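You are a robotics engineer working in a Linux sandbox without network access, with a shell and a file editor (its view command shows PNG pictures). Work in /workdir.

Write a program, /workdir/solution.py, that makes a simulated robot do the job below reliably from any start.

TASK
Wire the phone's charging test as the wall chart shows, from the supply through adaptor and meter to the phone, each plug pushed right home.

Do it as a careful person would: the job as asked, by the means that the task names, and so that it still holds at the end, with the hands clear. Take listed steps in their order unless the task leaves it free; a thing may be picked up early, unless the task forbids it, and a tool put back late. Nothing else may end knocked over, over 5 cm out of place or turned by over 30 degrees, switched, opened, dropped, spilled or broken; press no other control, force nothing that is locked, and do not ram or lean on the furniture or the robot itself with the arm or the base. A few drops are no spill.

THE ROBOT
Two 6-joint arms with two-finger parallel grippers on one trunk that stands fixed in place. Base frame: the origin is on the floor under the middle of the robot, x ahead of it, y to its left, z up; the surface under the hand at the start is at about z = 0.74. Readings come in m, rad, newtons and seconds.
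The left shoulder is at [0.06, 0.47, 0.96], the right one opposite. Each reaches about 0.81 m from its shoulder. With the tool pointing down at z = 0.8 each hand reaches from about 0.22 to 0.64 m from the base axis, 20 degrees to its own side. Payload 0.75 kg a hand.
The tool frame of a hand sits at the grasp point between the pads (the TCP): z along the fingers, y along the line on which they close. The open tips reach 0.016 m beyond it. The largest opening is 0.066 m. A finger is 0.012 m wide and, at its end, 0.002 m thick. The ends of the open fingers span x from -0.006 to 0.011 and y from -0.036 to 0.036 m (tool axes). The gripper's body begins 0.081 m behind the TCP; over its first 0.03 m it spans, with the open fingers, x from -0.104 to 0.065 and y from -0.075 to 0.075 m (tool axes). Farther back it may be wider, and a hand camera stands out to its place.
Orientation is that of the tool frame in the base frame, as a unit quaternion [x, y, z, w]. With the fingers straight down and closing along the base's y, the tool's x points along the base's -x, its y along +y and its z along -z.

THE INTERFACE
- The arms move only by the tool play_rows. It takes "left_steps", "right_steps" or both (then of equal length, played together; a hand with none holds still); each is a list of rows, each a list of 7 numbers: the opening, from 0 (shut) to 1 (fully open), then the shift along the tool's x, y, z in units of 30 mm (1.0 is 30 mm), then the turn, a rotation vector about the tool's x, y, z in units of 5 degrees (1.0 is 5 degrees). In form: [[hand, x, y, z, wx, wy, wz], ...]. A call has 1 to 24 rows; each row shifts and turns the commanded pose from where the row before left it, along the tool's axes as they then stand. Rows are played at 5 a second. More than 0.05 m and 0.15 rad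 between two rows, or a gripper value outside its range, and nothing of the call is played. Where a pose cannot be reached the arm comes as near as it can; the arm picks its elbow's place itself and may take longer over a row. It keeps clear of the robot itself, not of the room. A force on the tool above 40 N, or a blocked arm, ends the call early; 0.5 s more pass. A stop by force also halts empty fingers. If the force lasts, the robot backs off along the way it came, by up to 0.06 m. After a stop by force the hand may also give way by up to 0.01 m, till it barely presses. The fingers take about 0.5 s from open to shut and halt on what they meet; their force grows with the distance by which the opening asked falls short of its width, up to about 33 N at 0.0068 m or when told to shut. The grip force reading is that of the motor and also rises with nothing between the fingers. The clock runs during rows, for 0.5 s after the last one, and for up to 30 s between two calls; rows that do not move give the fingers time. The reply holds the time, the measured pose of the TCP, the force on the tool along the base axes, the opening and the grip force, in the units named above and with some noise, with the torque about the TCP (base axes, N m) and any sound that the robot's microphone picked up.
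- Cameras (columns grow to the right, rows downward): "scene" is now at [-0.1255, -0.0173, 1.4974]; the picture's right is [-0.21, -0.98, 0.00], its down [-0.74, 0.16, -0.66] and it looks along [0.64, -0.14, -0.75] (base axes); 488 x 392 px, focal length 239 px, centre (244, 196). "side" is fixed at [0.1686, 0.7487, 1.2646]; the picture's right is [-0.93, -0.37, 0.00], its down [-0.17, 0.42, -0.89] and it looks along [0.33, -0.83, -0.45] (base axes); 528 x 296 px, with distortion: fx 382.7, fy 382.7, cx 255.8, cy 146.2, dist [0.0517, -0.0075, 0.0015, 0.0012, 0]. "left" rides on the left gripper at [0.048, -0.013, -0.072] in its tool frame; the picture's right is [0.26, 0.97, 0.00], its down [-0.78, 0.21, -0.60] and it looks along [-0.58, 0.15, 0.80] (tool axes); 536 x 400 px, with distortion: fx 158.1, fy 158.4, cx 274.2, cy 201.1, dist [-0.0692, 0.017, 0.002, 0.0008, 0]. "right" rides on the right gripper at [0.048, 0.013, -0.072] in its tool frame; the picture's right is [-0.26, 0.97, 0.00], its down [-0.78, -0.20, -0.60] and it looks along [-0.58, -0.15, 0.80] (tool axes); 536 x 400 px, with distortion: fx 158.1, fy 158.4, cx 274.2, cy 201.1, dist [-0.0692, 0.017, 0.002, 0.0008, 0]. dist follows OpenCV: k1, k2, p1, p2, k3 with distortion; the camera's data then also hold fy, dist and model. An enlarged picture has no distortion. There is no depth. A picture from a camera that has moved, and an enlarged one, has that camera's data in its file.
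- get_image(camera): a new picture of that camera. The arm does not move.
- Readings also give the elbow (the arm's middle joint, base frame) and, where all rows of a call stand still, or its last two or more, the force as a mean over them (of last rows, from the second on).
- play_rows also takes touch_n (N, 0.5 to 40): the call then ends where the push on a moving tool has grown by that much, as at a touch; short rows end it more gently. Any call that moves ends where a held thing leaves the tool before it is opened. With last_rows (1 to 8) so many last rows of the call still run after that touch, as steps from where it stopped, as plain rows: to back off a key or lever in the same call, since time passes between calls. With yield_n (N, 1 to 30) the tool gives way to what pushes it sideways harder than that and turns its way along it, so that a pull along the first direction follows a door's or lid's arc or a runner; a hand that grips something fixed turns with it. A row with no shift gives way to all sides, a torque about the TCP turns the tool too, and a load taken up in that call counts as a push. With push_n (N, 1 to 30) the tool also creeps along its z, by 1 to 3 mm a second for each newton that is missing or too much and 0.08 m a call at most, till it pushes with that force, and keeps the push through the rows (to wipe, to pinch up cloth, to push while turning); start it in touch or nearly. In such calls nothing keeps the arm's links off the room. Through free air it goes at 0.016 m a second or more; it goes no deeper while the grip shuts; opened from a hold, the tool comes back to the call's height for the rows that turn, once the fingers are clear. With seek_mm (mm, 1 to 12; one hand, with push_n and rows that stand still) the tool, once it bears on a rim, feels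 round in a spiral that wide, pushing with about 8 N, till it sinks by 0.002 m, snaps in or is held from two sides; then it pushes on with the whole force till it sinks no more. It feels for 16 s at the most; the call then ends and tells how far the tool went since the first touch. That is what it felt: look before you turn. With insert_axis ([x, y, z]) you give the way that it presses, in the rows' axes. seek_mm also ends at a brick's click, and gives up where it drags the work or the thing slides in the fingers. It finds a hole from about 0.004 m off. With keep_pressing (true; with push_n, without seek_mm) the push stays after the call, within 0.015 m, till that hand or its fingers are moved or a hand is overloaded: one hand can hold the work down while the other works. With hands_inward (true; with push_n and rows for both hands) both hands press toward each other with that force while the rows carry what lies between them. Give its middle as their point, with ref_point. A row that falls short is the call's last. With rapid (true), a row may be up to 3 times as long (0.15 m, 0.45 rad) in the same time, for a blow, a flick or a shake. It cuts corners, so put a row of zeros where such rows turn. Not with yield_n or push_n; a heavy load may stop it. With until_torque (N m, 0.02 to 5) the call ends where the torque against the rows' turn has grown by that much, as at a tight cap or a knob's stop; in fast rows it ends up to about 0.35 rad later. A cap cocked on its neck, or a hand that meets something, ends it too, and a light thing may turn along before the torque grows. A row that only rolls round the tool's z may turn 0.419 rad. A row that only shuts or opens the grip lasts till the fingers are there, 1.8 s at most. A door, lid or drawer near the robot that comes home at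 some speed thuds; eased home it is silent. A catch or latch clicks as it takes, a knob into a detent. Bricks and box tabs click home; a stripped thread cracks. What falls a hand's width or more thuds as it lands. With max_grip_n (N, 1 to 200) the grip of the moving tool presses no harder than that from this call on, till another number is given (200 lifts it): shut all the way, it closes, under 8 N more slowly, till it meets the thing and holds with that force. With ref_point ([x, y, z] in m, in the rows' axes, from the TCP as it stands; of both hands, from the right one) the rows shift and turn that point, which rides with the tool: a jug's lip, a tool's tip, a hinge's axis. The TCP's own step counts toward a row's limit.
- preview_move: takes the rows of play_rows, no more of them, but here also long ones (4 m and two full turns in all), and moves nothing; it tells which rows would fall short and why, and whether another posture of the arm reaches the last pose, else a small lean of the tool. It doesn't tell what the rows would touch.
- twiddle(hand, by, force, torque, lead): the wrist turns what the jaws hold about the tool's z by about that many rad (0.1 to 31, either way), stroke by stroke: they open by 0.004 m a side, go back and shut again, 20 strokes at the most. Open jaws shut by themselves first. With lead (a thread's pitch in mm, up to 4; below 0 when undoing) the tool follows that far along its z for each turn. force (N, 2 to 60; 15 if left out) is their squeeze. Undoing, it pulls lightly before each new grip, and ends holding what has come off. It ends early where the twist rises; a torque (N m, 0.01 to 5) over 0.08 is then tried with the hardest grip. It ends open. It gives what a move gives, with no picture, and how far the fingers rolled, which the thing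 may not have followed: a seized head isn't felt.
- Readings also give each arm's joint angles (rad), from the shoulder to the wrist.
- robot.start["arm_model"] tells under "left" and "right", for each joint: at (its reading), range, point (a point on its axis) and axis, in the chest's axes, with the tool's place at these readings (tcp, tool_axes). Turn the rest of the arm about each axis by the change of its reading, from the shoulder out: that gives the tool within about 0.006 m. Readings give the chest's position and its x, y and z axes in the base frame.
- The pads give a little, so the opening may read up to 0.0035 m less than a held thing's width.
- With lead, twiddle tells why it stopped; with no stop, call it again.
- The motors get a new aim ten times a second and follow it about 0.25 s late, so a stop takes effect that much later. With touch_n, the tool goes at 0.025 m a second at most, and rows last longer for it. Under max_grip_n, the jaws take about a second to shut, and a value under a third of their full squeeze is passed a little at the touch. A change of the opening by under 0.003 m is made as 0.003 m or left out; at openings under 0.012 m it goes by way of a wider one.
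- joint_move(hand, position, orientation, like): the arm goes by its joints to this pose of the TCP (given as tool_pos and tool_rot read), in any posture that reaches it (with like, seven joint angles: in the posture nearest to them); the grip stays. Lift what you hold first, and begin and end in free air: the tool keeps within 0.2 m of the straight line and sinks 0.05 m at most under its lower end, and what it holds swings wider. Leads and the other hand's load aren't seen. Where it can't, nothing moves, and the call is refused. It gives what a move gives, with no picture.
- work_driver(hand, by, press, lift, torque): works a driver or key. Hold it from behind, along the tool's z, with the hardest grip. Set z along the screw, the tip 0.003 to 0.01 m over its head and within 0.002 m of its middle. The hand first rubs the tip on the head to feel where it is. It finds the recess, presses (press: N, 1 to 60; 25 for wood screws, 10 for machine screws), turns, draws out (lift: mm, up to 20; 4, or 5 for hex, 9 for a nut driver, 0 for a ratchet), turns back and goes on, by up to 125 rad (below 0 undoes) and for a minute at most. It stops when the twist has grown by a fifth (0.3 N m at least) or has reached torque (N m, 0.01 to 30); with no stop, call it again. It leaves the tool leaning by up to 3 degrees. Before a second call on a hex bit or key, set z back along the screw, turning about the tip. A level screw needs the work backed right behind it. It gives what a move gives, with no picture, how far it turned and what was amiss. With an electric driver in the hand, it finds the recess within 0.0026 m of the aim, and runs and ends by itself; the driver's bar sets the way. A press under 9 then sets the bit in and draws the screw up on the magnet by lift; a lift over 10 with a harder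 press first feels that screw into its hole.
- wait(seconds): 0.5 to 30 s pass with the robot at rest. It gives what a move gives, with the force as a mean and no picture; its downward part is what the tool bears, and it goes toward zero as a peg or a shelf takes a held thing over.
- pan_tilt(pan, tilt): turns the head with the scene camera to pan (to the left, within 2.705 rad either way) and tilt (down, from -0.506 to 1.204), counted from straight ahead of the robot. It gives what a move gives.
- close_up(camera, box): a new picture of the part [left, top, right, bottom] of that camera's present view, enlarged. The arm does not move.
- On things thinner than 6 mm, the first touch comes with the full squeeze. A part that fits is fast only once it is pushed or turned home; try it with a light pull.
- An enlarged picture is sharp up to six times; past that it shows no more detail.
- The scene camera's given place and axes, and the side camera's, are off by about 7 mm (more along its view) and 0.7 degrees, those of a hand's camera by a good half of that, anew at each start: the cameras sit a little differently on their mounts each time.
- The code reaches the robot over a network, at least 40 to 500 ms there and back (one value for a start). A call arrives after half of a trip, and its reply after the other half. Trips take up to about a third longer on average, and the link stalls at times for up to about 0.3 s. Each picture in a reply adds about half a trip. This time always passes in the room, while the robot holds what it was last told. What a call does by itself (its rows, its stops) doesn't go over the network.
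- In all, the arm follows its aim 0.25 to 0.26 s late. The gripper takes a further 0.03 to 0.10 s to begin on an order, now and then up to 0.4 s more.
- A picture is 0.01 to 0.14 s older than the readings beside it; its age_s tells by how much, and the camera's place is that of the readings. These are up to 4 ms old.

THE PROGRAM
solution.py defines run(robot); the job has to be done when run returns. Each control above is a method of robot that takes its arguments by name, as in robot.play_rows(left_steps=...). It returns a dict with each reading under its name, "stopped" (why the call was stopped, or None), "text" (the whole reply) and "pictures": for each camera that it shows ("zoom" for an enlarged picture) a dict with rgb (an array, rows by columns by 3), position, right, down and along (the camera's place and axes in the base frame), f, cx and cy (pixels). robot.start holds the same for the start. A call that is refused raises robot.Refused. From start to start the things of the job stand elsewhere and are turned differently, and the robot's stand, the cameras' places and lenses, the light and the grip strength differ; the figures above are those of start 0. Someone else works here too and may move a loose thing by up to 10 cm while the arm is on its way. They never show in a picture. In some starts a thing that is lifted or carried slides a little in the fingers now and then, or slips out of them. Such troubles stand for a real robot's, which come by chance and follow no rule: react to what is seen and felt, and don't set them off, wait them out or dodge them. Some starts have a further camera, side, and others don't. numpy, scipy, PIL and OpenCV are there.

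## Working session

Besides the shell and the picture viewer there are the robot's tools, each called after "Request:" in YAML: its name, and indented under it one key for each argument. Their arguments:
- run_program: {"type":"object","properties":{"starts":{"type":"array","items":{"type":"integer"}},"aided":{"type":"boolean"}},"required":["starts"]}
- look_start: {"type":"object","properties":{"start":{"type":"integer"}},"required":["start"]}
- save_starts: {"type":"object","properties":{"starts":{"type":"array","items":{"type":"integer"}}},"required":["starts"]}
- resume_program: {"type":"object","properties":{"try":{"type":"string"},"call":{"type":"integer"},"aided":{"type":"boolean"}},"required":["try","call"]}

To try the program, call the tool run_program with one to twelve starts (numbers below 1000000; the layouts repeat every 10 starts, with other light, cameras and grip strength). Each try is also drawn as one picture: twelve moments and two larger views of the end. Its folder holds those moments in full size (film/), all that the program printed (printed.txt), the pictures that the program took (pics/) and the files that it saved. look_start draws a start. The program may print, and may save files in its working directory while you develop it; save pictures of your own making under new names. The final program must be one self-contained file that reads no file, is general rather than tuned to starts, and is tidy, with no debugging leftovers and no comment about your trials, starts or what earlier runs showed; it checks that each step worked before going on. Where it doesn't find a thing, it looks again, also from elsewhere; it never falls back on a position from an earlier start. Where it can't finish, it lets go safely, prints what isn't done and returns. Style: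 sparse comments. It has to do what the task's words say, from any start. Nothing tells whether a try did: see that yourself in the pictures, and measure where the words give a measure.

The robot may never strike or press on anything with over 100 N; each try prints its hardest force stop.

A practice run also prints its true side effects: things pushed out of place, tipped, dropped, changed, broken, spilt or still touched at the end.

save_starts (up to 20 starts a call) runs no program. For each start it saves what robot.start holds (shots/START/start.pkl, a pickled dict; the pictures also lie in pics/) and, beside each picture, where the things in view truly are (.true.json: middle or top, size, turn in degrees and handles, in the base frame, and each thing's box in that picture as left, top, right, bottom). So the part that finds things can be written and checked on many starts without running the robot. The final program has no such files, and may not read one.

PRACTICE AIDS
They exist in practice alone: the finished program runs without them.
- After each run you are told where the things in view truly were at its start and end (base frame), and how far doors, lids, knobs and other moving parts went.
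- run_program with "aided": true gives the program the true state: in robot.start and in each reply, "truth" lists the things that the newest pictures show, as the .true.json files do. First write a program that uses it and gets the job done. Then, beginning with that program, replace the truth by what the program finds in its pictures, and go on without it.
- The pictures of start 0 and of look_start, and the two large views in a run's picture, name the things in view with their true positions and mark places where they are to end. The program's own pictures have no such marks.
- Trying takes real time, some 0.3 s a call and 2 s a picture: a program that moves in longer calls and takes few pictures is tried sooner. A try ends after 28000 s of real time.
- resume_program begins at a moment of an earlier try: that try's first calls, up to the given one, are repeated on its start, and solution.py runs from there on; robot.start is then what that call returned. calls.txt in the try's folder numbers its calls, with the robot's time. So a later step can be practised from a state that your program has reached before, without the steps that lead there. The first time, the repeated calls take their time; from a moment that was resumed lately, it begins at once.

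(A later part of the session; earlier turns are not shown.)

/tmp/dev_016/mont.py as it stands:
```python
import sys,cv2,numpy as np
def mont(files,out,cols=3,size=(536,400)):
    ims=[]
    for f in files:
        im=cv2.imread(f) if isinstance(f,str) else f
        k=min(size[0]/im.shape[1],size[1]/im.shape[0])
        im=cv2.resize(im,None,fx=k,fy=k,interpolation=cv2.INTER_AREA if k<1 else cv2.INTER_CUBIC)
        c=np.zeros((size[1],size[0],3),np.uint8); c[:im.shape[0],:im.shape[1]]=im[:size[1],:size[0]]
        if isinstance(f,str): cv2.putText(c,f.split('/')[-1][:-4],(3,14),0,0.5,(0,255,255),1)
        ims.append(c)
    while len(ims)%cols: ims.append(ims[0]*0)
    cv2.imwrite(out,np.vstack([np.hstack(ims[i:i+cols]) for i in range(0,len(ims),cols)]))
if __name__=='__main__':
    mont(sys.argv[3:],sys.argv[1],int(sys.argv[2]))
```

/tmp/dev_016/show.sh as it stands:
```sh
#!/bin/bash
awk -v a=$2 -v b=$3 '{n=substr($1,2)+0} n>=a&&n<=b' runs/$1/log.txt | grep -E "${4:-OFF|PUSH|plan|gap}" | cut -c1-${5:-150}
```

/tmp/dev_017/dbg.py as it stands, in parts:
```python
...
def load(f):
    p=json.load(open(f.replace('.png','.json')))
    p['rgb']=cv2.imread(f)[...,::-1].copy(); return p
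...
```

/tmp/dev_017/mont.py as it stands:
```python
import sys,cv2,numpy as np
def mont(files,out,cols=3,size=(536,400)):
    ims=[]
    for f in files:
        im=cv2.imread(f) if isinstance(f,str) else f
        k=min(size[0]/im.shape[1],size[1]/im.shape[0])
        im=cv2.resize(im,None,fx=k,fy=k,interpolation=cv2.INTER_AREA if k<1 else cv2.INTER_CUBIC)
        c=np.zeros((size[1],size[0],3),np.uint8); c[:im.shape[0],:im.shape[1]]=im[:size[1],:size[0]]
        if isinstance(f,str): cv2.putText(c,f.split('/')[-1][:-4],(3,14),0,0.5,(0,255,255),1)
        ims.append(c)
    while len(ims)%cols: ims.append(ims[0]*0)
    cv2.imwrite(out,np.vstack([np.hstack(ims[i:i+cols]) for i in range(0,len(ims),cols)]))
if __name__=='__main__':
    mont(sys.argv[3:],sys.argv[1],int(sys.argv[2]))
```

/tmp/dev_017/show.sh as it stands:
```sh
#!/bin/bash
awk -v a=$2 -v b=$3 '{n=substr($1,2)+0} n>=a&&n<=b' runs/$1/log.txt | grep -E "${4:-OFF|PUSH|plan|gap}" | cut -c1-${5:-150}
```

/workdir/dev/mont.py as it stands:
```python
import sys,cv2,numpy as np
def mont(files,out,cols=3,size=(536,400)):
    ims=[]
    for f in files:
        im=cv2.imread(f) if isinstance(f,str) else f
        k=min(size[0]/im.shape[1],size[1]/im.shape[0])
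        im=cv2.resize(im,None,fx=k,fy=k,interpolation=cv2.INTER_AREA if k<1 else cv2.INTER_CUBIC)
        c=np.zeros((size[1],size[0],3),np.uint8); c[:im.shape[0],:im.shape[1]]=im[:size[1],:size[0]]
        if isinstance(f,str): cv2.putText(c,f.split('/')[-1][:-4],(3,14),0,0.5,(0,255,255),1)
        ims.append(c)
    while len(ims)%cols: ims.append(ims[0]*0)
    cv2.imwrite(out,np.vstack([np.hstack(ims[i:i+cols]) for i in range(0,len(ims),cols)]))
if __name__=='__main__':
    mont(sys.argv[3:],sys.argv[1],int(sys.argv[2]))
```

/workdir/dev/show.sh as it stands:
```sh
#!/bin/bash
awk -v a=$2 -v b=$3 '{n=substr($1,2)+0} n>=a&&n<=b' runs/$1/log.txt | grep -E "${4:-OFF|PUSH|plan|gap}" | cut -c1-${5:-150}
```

View /tmp/m.png

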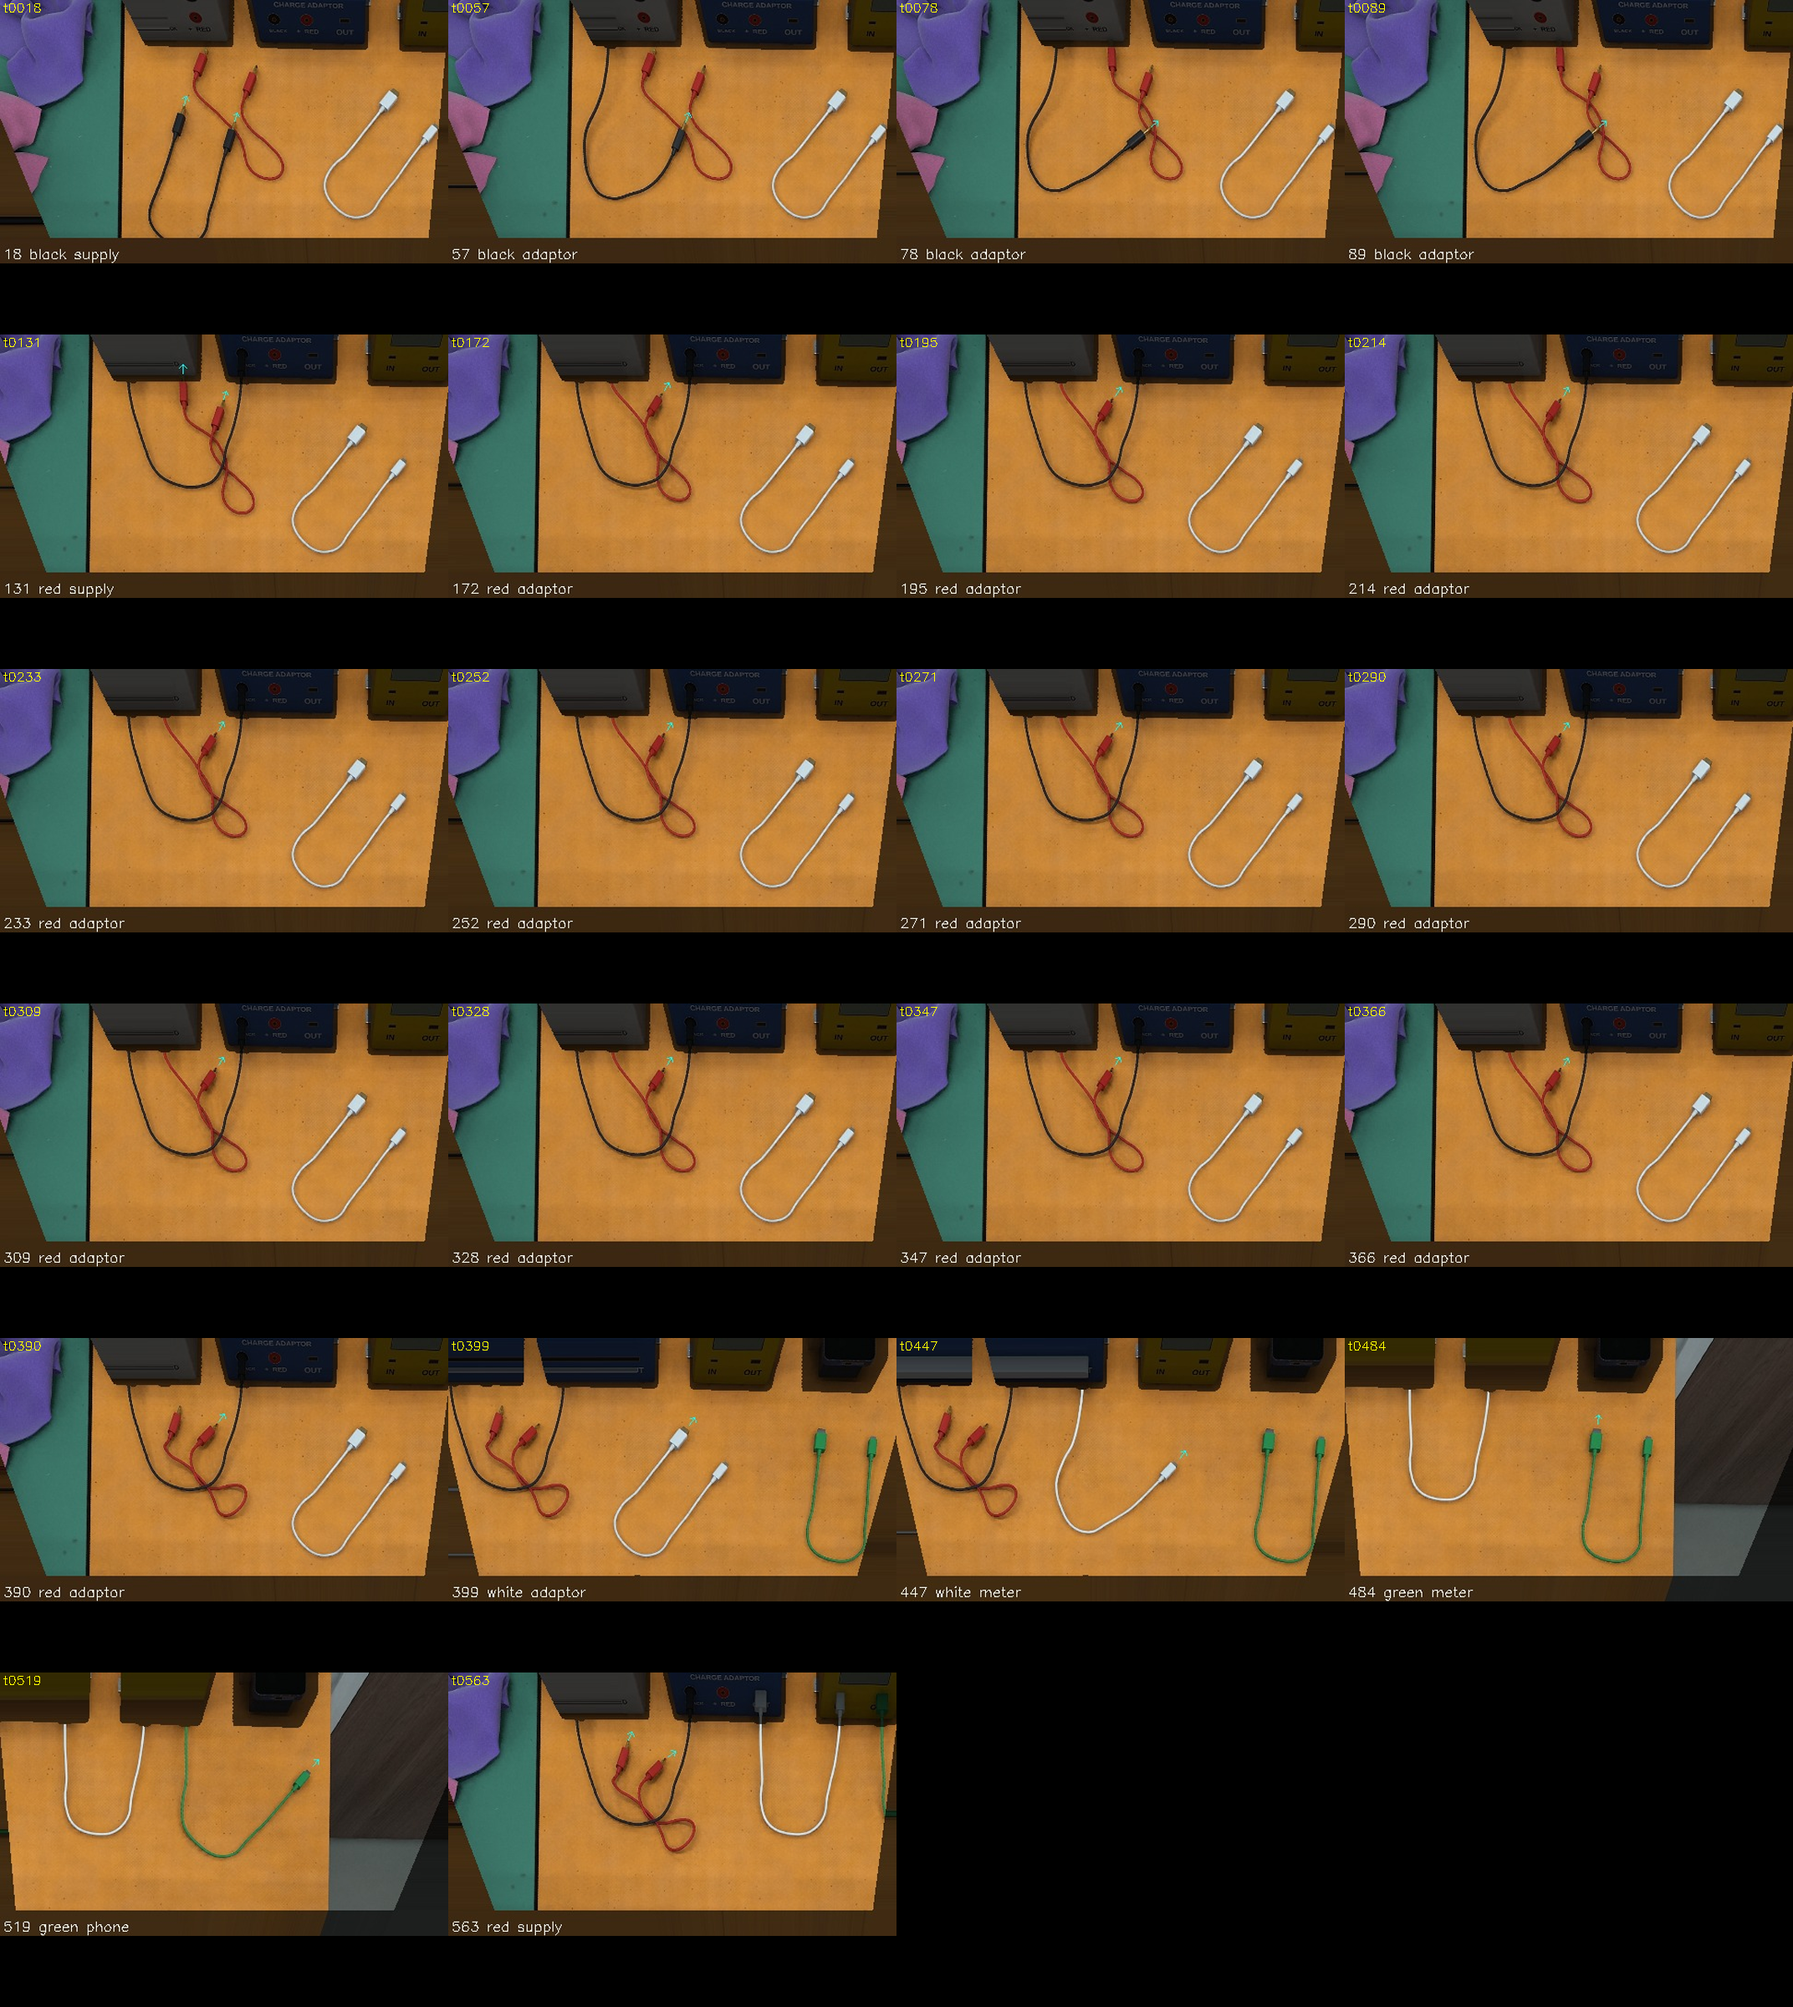

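```bash
cd /workdir; dev/show.sh 019_start15 352 425 'OFF|PUSH|TAP|seated|gap' 110 | awk '{printf "%s\n",$0}' | sed 's/^\[[0-9]*\] //' | paste -sd' ' | sed 's/ \(TAP\|PUSH\)/\n\1/g' | cut -c1-130; dev/show.sh 019_start14 60 90 'sight|settle|gap' 130;  dev/show.sh 019_start14 192 211 'sight|settle|gap|plan' 200
```

```text
OFF [-38.1 -8.0 73.7] [0.12 -2.52 -0.12] [8.8 5.9 -4.4] OFF [-19.6 -2.1 -1.1] [-1.80 0.56 0.72] [-6.5 -3.8 4.0]
TAP False [0.200 0.200] OFF [-4.2 0.9 -0.0] [-0.419 -0.136 -0.160] [-7.0 -3.8 3.6]
TAP False [0.200 0.200] OFF [-2.14 -0.78 -1.37] [0.47 -0.06 -1.05] [-6.6 -3.6 3.3]
TAP True [0.200 0.200] OFF [6.2 -1.8 0.7] [0.58 -0.83 -0.68] [-9.4 -3.5 6.8]
PUSH 8 OFF [6.0 -1.6 -0.2] [-0.113 -0.039 -0.492] [-21.3 -6.6 8.0]
PUSH 11 OFF [6.2 -1.2 -0.9] [0.29 -2.20 -0.73] [-21.2 -3.8 7.4]
PUSH 14 OFF [5.7 -1.1 -1.1] [-0.25 -2.27 -0.21] [-23.9 -3.5 8.0]
PUSH 17 OFF [5.5 -1.1 -1.3] [-0.33 -1.22 -0.35] [-25.7 -5.3 5.7]
PUSH 20 OFF [5.4 -1.0 -1.4] [-0.18 -1.63 -0.03] [-30.3 -5.7 7.3]
PUSH 23 OFF [5.5 -0.8 -1.2] [-0.04 -1.26 0.09] [-36.6 -8.5 6.8]
TAP True [0.200 0.200] OFF [5.9 -0.6 -1.4] [0.70 -1.47 -0.15] [-10.9 -2.8 4.2]
PUSH 8 OFF [5.9 -0.5 -1.5] [-0.348 -0.135 0.248] [-16.9 -5.9 1.6]
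PUSH 11 OFF [6.0 -0.4 -1.5] [-0.343 0.189 0.377] [-20.0 -6.0 1.6]
PUSH 14 OFF [6.1 -0.3 -1.6] [-0.177 0.135 0.042] [-24.1 -5.5 5.9]
PUSH 17 OFF [5.9 -0.2 -1.4] [-0.252 0.187 0.481] [-27.5 -7.0 4.6]
PUSH 20 OFF [6.2 -0.2 -1.5] [0.015 -0.165 0.053] [-28.8 -4.4 7.0]
PUSH 23 OFF [6.0 -0.0 -1.3] [0.038 -0.436 0.536] [-32.9 -5.7 5.1]
PUSH 26 OFF [5.9 0.1 -1.3] [-0.063 -0.242 0.689] [-37.7 -6.7 4.1]
TAP True [0.400 0.400] OFF [6.1 -0.5 -1.5] [0.063 0.670 0.019] [-14.0 -4.5 5.0]
PUSH 8 OFF [6.1 -0.4 -1.5] [-0.371 0.298 -0.012] [-19.1 -5.3 5.5]
PUSH 11 OFF [5.9 -0.4 -2.5] [-0.56 2.36 0.23] [-20.5 -4.4 5.8]
TAP True [0.400 0.800] OFF [6.4 -0.2 -2.3] [-0.08 3.16 -0.31] [-14.9 -5.5 4.2]
TAP True [0.400 0.800] OFF [5.9 1.0 -0.8] [0.748 0.139 -0.385] [-12.1 -3.0 6.2]
PUSH 8 OFF [5.8 1.0 -1.3] [0.407 0.483 -0.169] [-19.3 -5.6 6.5]
PUSH 11 OFF [6.2 1.1 -1.6] [0.340 -0.140 -0.312] [-22.6 -5.4 8.9]
PUSH 14 OFF [6.0 1.2 -1.7] [-0.141 -0.034 0.250] [-23.8 -3.5 5.7]
PUSH 17 OFF [5.7 1.2 -1.5] [0.046 0.228 0.214] [-24.6 -2.3 4.5]
PUSH 20 OFF [5.9 1.3 -1.6] [0.01 1.05 0.08] [-26.8 -3.7 6.0]
PUSH 23 OFF [6.5 1.6 -2.2] [0.6 13.7 0.8] [-22.2 -0.1 5.9] #248 seated (0.577 130) 1.84e-05 [-2.39 0.52 -0.11] (0.8 170)
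[60] #32 sight (0.998 80) [42.8 -2.3 1.0] [-0.7 -0.1 32.3] [0.372]
[63] #33 sight (0.995 80) [-1.5 -0.2 -3.7] [0.00 -0.02 1.00] [0.312]
[64] settle 2.11 [-3.9 3.9 8.8]
[66] gap 2.1 [2.20 -0.90 -0.20]
[69] settle -0.514 [1.20 -1.00 3.50]
[70] settle 0.00367 [-7.8 6.5 4.3]
[71] settle 0.608 [-6.8 6.0 4.0]
[82] #36 sight (0.281 128) [4.9 -3.2 -5.0] [2.8 -3.9 -1.0] []
[195] plan left shift-red-cord 0.717 [-1.00 0.00 0.00] [0.60 0.67 1.59 0.05 0.90 -2.13] [0.74 0.66 1.60 0.05 0.89 -1.41] [0.422 0.189 0.742] -156 [0.382 0.136 0.742] -123
[198] #92 sight (0.998 80) [23.6 23.7 25.3] [-0.2 2.5 8.1] [1.05]
[201] #93 sight (0.996 80) [0.45 0.62 2.18] [-0.000 -0.067 -0.459] [1.07]
[202] settle -1.15 [-1.5 0.3 4.0]
[203] settle 0.398 [0.30 -0.50 3.50]
[204] settle -0.297 [-1.7 1.1 4.3]
[205] settle 0.362 [2.60 -0.20 3.40]
[206] settle -0.23 [2.40 -1.60 3.40]
[208] gap 0.7 [1.30 -1.20 0.00]
```

```bash
cd /workdir; dev/show.sh 019_start15 352 372 'device|held' 130; cd runs; python3 ../dev/mont.py /tmp/m.png 3 $(for n in $(awk '{n=substr($1,2)+0} n>=352&&n<=364&&/ device /{print substr($2,2)}' 019_start15/log.txt); do ls 019_start15/s${n}_*; done) 019_start14/s036_* 
```

```text
[353] #187 held (0.815 88) [-1.01 -0.45 -1.44] [-1.98 0.26 -0.62]
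[355] #188 held (0.84 87) [0.359 0.011 -0.063] [-0.089 -0.121 -0.009]
[355] #189 device (0.763 121) [-4.0 7.9 -2.5] [-0.19 2.08 0.27] (0.56 28) [0.119 -0.126 -0.043]
[358] #190 held (0.798 89) [-0.458 -0.086 0.477] [-0.220 -0.700 -0.044]
[358] #191 device (0.671 84) [1.04 1.47 1.29] [1.34 -0.89 -0.80] (0.553 15) [0.061 -0.180 0.282]
[360] #192 held (0.777 90) [-0.450 0.050 0.135] [-0.132 0.050 -0.253]
[360] #193 device (0.574 97) [-0.431 -0.636 -0.166] [0.279 0.199 0.076] (0.0595 12) [-0.15 -0.06 1.03]
[362] #194 held (0.799 92) [-0.339 0.003 -0.040] [-0.113 0.544 -0.397]
[362] #195 device (0.736 92) [-1.17 0.63 1.85] [-0.584 0.624 0.363] (0.725 10) [-0.032 -0.076 0.643]
[364] #196 held (0.825 92) [-0.362 -0.004 0.226] [-0.083 0.005 -0.114]
[364] #197 device (0.816 82) [-0.773 0.332 0.228] [-0.120 0.276 0.098] (0 0) [-0.099 -0.092 0.378]
[366] #198 held (0.872 93) [-0.343 -0.019 0.110] [-0.096 0.139 -0.123]
[366] #199 device (0.778 83) [-0.21 -0.87 -0.34] [-0.117 0.245 0.016] (0 0) [-0.059 -0.167 0.248]
[368] #200 held (0.853 94) [-0.402 -0.010 0.533] [0.02 -2.15 -0.14]
[368] #201 device (0.759 89) [0.45 -0.16 0.94] [-0.170 0.026 0.007] (0 0) [0.018 -0.157 0.165]
[370] #202 held (0.843 94) [-0.298 0.022 0.539] [0.08 -2.16 -0.11]
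[370] #203 device (0.782 88) [-0.88 0.45 -0.74] [-0.148 0.217 0.103] (0 0) [0.051 -0.182 0.224]
[372] #204 held (0.831 94) [-0.242 -0.032 0.243] [0.072 -0.787 -0.267]
[372] #205 device (0.78 89) [-0.595 -0.115 -0.538] [-0.086 0.339 0.083] (0 0) [0.021 -0.259 0.237]
```

View /tmp/m.png

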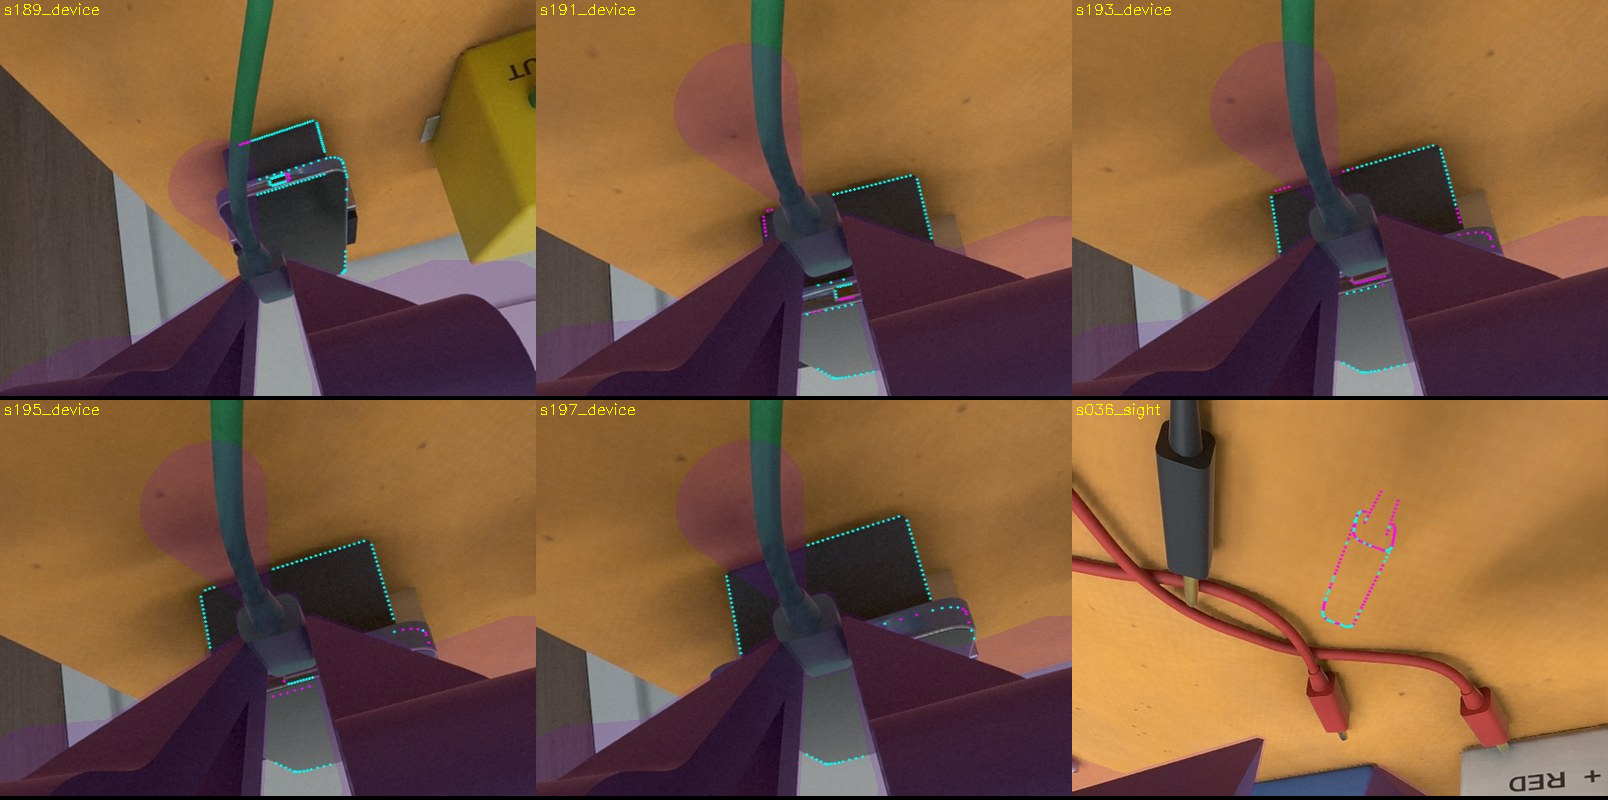

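```bash
cd /workdir; for d in runs/01[3-9]_start*; do echo -n "${d:5} "; grep -m1 ' phone (' $d/log.txt | sed 's/.*phone (\([0-9.]*\).*\] \[/\1 [/' | tr '\n' ' '; awk '/===== green narrow/{f=1} /===== check/{f=0} f&&/ device /' $d/log.txt | head -6 | sed 's/.*(\([0-9.e-]*\) \([0-9]*\)) \[\(.*\)\]$/\1 \2 \3/' | awk '{printf "| %.1f/%d %.1f %.1f ",$1,$2,$3,$5}'; echo; done | cut -c1-200; python3 - <<'EOF'
import json
for s in range(0,20):
    d=json.load(open(f'/workdir/shots/{s}/pics/000_scene.true.json'))
    print(s,[ (t['name'],t.get('size')) for t in d['things'] if 'plug' not in t['name'] and 'lead' not in t['name'] and 'cloth' not in t['name']],end=' ')
EOF
```

```text
013_start11 0.681 [-0.000 -0.000 -0.000] 
014_start11 0.677 [-0.000 0.000 -0.000] 
015_start11 0.677 [-0.002 0.000 -0.002] | 0.5/20 0.1 0.1 | 0.1/3 0.1 -0.1 | 0.0/0 -0.0 -0.1 | 0.5/11 -0.0 -0.0 | 0.0/0 0.0 -0.0 | 0.0/0 0.1 -0.0 
015_start12 0.709 [-0.001 0.001 -0.001] | 0.5/28 0.0 -0.0 | 0.8/3 0.0 -0.1 | 0.4/4 0.0 0.2 | 0.8/9 0.1 0.3 | 0.6/5 0.0 0.1 | 0.5/4 0.0 0.1 
016_start10 0.749 [-0.001 0.000 -0.001] | 0.5/28 0.0 -0.1 | 0.9/3 0.1 0.1 | 0.0/0 0.3 -0.3 | 0.5/12 0.2 -0.2 | 0.4/11 0.2 -0.1 | 0.1/11 0.2 -0.2 
016_start12 0.707 [-0.001 0.000 -0.001] | 0.5/28 0.0 -0.0 | 0.3/4 -0.0 -0.0 | 0.5/28 0.0 -0.0 | 0.7/12 -0.0 -0.1 | 0.0/2 0.1 0.1 | 0.7/6 0.1 0.1 
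016_start13 0.66 [-0.001 -0.002 -0.000] | 0.5/25 -0.0 -0.1 | 0.9/10 0.0 -0.1 | 0.7/13 0.1 -0.0 | 0.7/10 0.1 0.1 | 0.0/0 0.0 0.1 | 0.0/1 0.0 0.0 
016_start14 0.72 [-0.001 -0.000 -0.001] | 0.5/14 -0.0 -0.0 | 0.7/24 0.0 0.1 | 0.7/12 0.1 0.1 | 0.6/13 0.1 0.1 | 0.0/0 0.1 0.0 | 0.0/0 0.2 0.1 
017_start10 0.818 [-0.000 0.000 0.000] | 0.5/28 0.1 -0.1 | 0.8/4 -0.0 -0.3 | 0.7/11 0.1 -0.7 | 0.7/11 0.1 -0.6 | 0.0/0 0.1 -0.7 | 0.0/0 0.2 -0.7 
017_start12 0.761 [-0.001 0.000 -0.001] | 0.5/28 -0.0 -0.0 | 0.7/15 0.1 -0.2 | 0.6/4 0.1 -0.1 | 0.0/0 0.1 -0.0 | 0.7/8 0.1 -0.1 | 0.0/0 0.1 -0.1 
017_start13 0.775 [-0.001 -0.001 -0.000] | 0.5/28 0.1 -0.2 | 0.0/0 0.1 -0.6 | 0.0/0 0.0 -0.6 | 0.4/8 0.1 -0.6 | 0.0/0 0.1 -0.6 | 0.0/0 0.1 -0.5 
017_start15 0.792 [-0.004 0.001 -0.004] | 0.5/28 0.0 -0.0 | 0.1/6 0.0 0.1 | 0.5/9 0.3 -0.2 | 0.4/10 0.2 -0.2 | 0.0/10 0.2 -0.1 | 0.0/0 0.2 -0.1 
018_start0 0.837 [-0.001 0.001 -0.001] 
018_start1 0.818 [-0.000 0.000 -0.000] 
018_start2 0.795 [-0.001 -0.001 -0.001] 
018_start3 0.819 [-0.001 0.000 -0.001] 
018_start4 0.788 [-0.001 -0.000 -0.001] 
018_start5 0.643 [-0.004 0.001 -0.004] 
018_start6 0.809 [-0.001 0.001 -0.001] 
018_start7 0.765 [-0.001 -0.001 -0.000] 
018_start8 0.815 [-0.000 0.001 -0.000] 
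018_start9 0.765 [-0.001 -0.000 -0.001] 
019_start12 0.773 [-0.001 0.000 -0.001] | 0.5/28 0.0 -0.1 | 0.8/5 0.0 -0.3 | 0.7/5 0.1 -0.2 | 0.6/7 0.1 -0.3 | 0.0/0 0.1 -0.2 | 0.0/0 0.1 -0.3 
019_start14 0.846 [-0.001 -0.001 -0.001] | 0.5/28 0.0 -0.1 | 0.7/24 -0.0 -0.0 | 0.7/11 0.1 0.0 | 0.8/12 0.1 0.1 | 0.0/0 0.1 -0.1 | 0.0/0 0.1 -0.1 
019_start15 0.792 [-0.004 0.001 -0.004] | 0.6/28 0.1 -0.0 | 0.6/15 0.1 0.3 | 0.1/12 -0.1 1.0 | 0.7/10 -0.0 0.6 | 0.0/0 -0.1 0.4 | 0.0/0 -0.1 0.2 
0 [] 1 [] 2 [] 3 [] 4 [] 5 [] 6 [] 7 [] 8 [] 9 [] 10 [] 11 [] 12 [] 13 [] 14 [] 15 [] 16 [] 17 [] 18 [] 19 [] 
```

```bash
cd /workdir; dev/show.sh 019_start15 480 516 'OFF|PUSH|TAP|device|TEXT' 130 | sed 's/^\[[0-9]*\] //' | paste -sd' ' | sed 's/ \(TAP\|PUSH\)/\n\1/g' | cut -c1-150; cd runs; python3 ../dev/mont.py /tmp/m.png 3 019_start15/s004* $(for n in $(awk '{n=substr($1,2)+0} n>=480&&n<=516&&/ device /{print substr($2,2)}' 019_start15/log.txt | sed -n '1p;2p;4p;5p;11p'); do ls 019_start15/s${n}_*; done)
```

```text
#286 device (0.654 130) [-1.89 -1.35 -0.90] [-1.80 0.68 -1.84] (0.454 28) [0.038 -0.090 0.058] OFF [-39.1 -2.2 72.3] [1.77 -0.22 2.23] [6.8 6.8 -6.3] 
TAP False [0.200 0.200] #290 device (0.653 84) [-0.671 0.173 -0.484] [-0.067 0.189 -0.083] (0 0) [0.246 -0.066 -0.207] OFF [-2.87 0.64 1.75] [0.15 -1.
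TAP False [0.200 0.200] #292 device (0.646 91) [0.271 -0.380 0.434] [0.095 -0.022 -0.068] (0.541 11) [0.142 -0.057 -0.068] OFF [-4.6 0.2 -1.8] [-0.24 
TAP True [0.200 0.200] #294 device (0.674 82) [0.156 -0.332 -0.464] [-0.024 0.020 -0.018] (0 0) [0.236 -0.072 -0.222] OFF [1.37 0.72 0.08] [-0.152 0.1
PUSH 8 #296 device (0.644 84) [-0.198 0.102 -0.479] [-0.022 0.103 0.008] (0 1) [0.226 -0.069 -0.228] OFF [1.38 1.13 -0.82] [-0.173 -0.679 0.578] [-22.
PUSH 11 #298 device (0.58 95) [-0.116 0.252 0.498] [-0.051 0.025 0.024] (0.106 11) [0.206 -0.034 -0.178] OFF [1.45 1.23 -1.04] [-0.32 -2.03 0.47] [-25
PUSH 14 #300 device (0.616 95) [0.131 -0.786 -0.422] [0.022 0.045 -0.006] (0.381 11) [0.149 -0.074 -0.146] OFF [1.23 1.28 -0.90] [-1.0 -3.9 0.5] [-26.
PUSH 17 #302 device (0.648 98) [-0.678 0.685 -0.733] [-0.078 0.209 0.177] (0.386 13) [0.039 -0.115 0.076] OFF [0.09 1.66 -0.31] [0.6 -9.1 1.0] [-24.1 
TAP True [0.000 0.000] #304 device (0.658 61) [-3.9 0.8 -2.4] [0.027 0.472 0.197] (0 0) [-0.072 0.000 0.160] OFF [1.61 -1.24 1.03] [-0.331 0.271 -0.46
PUSH 8 #306 device (0.726 66) [0.33 -0.33 1.89] [-0.116 0.140 0.205] (0 0) [-0.076 0.000 0.051] OFF [3.9 -1.8 0.1] [-0.136 -0.122 -0.737] [-20.0 -6.3 
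PUSH 11 #308 device (0.857 68) [-2.57 -0.69 1.47] [-0.234 -0.400 -0.057] (0 0) [0.26 0.00 0.99] OFF [10.3 -1.3 -1.6] [0.032 0.169 0.043] [-15.5 -2.0 4
```

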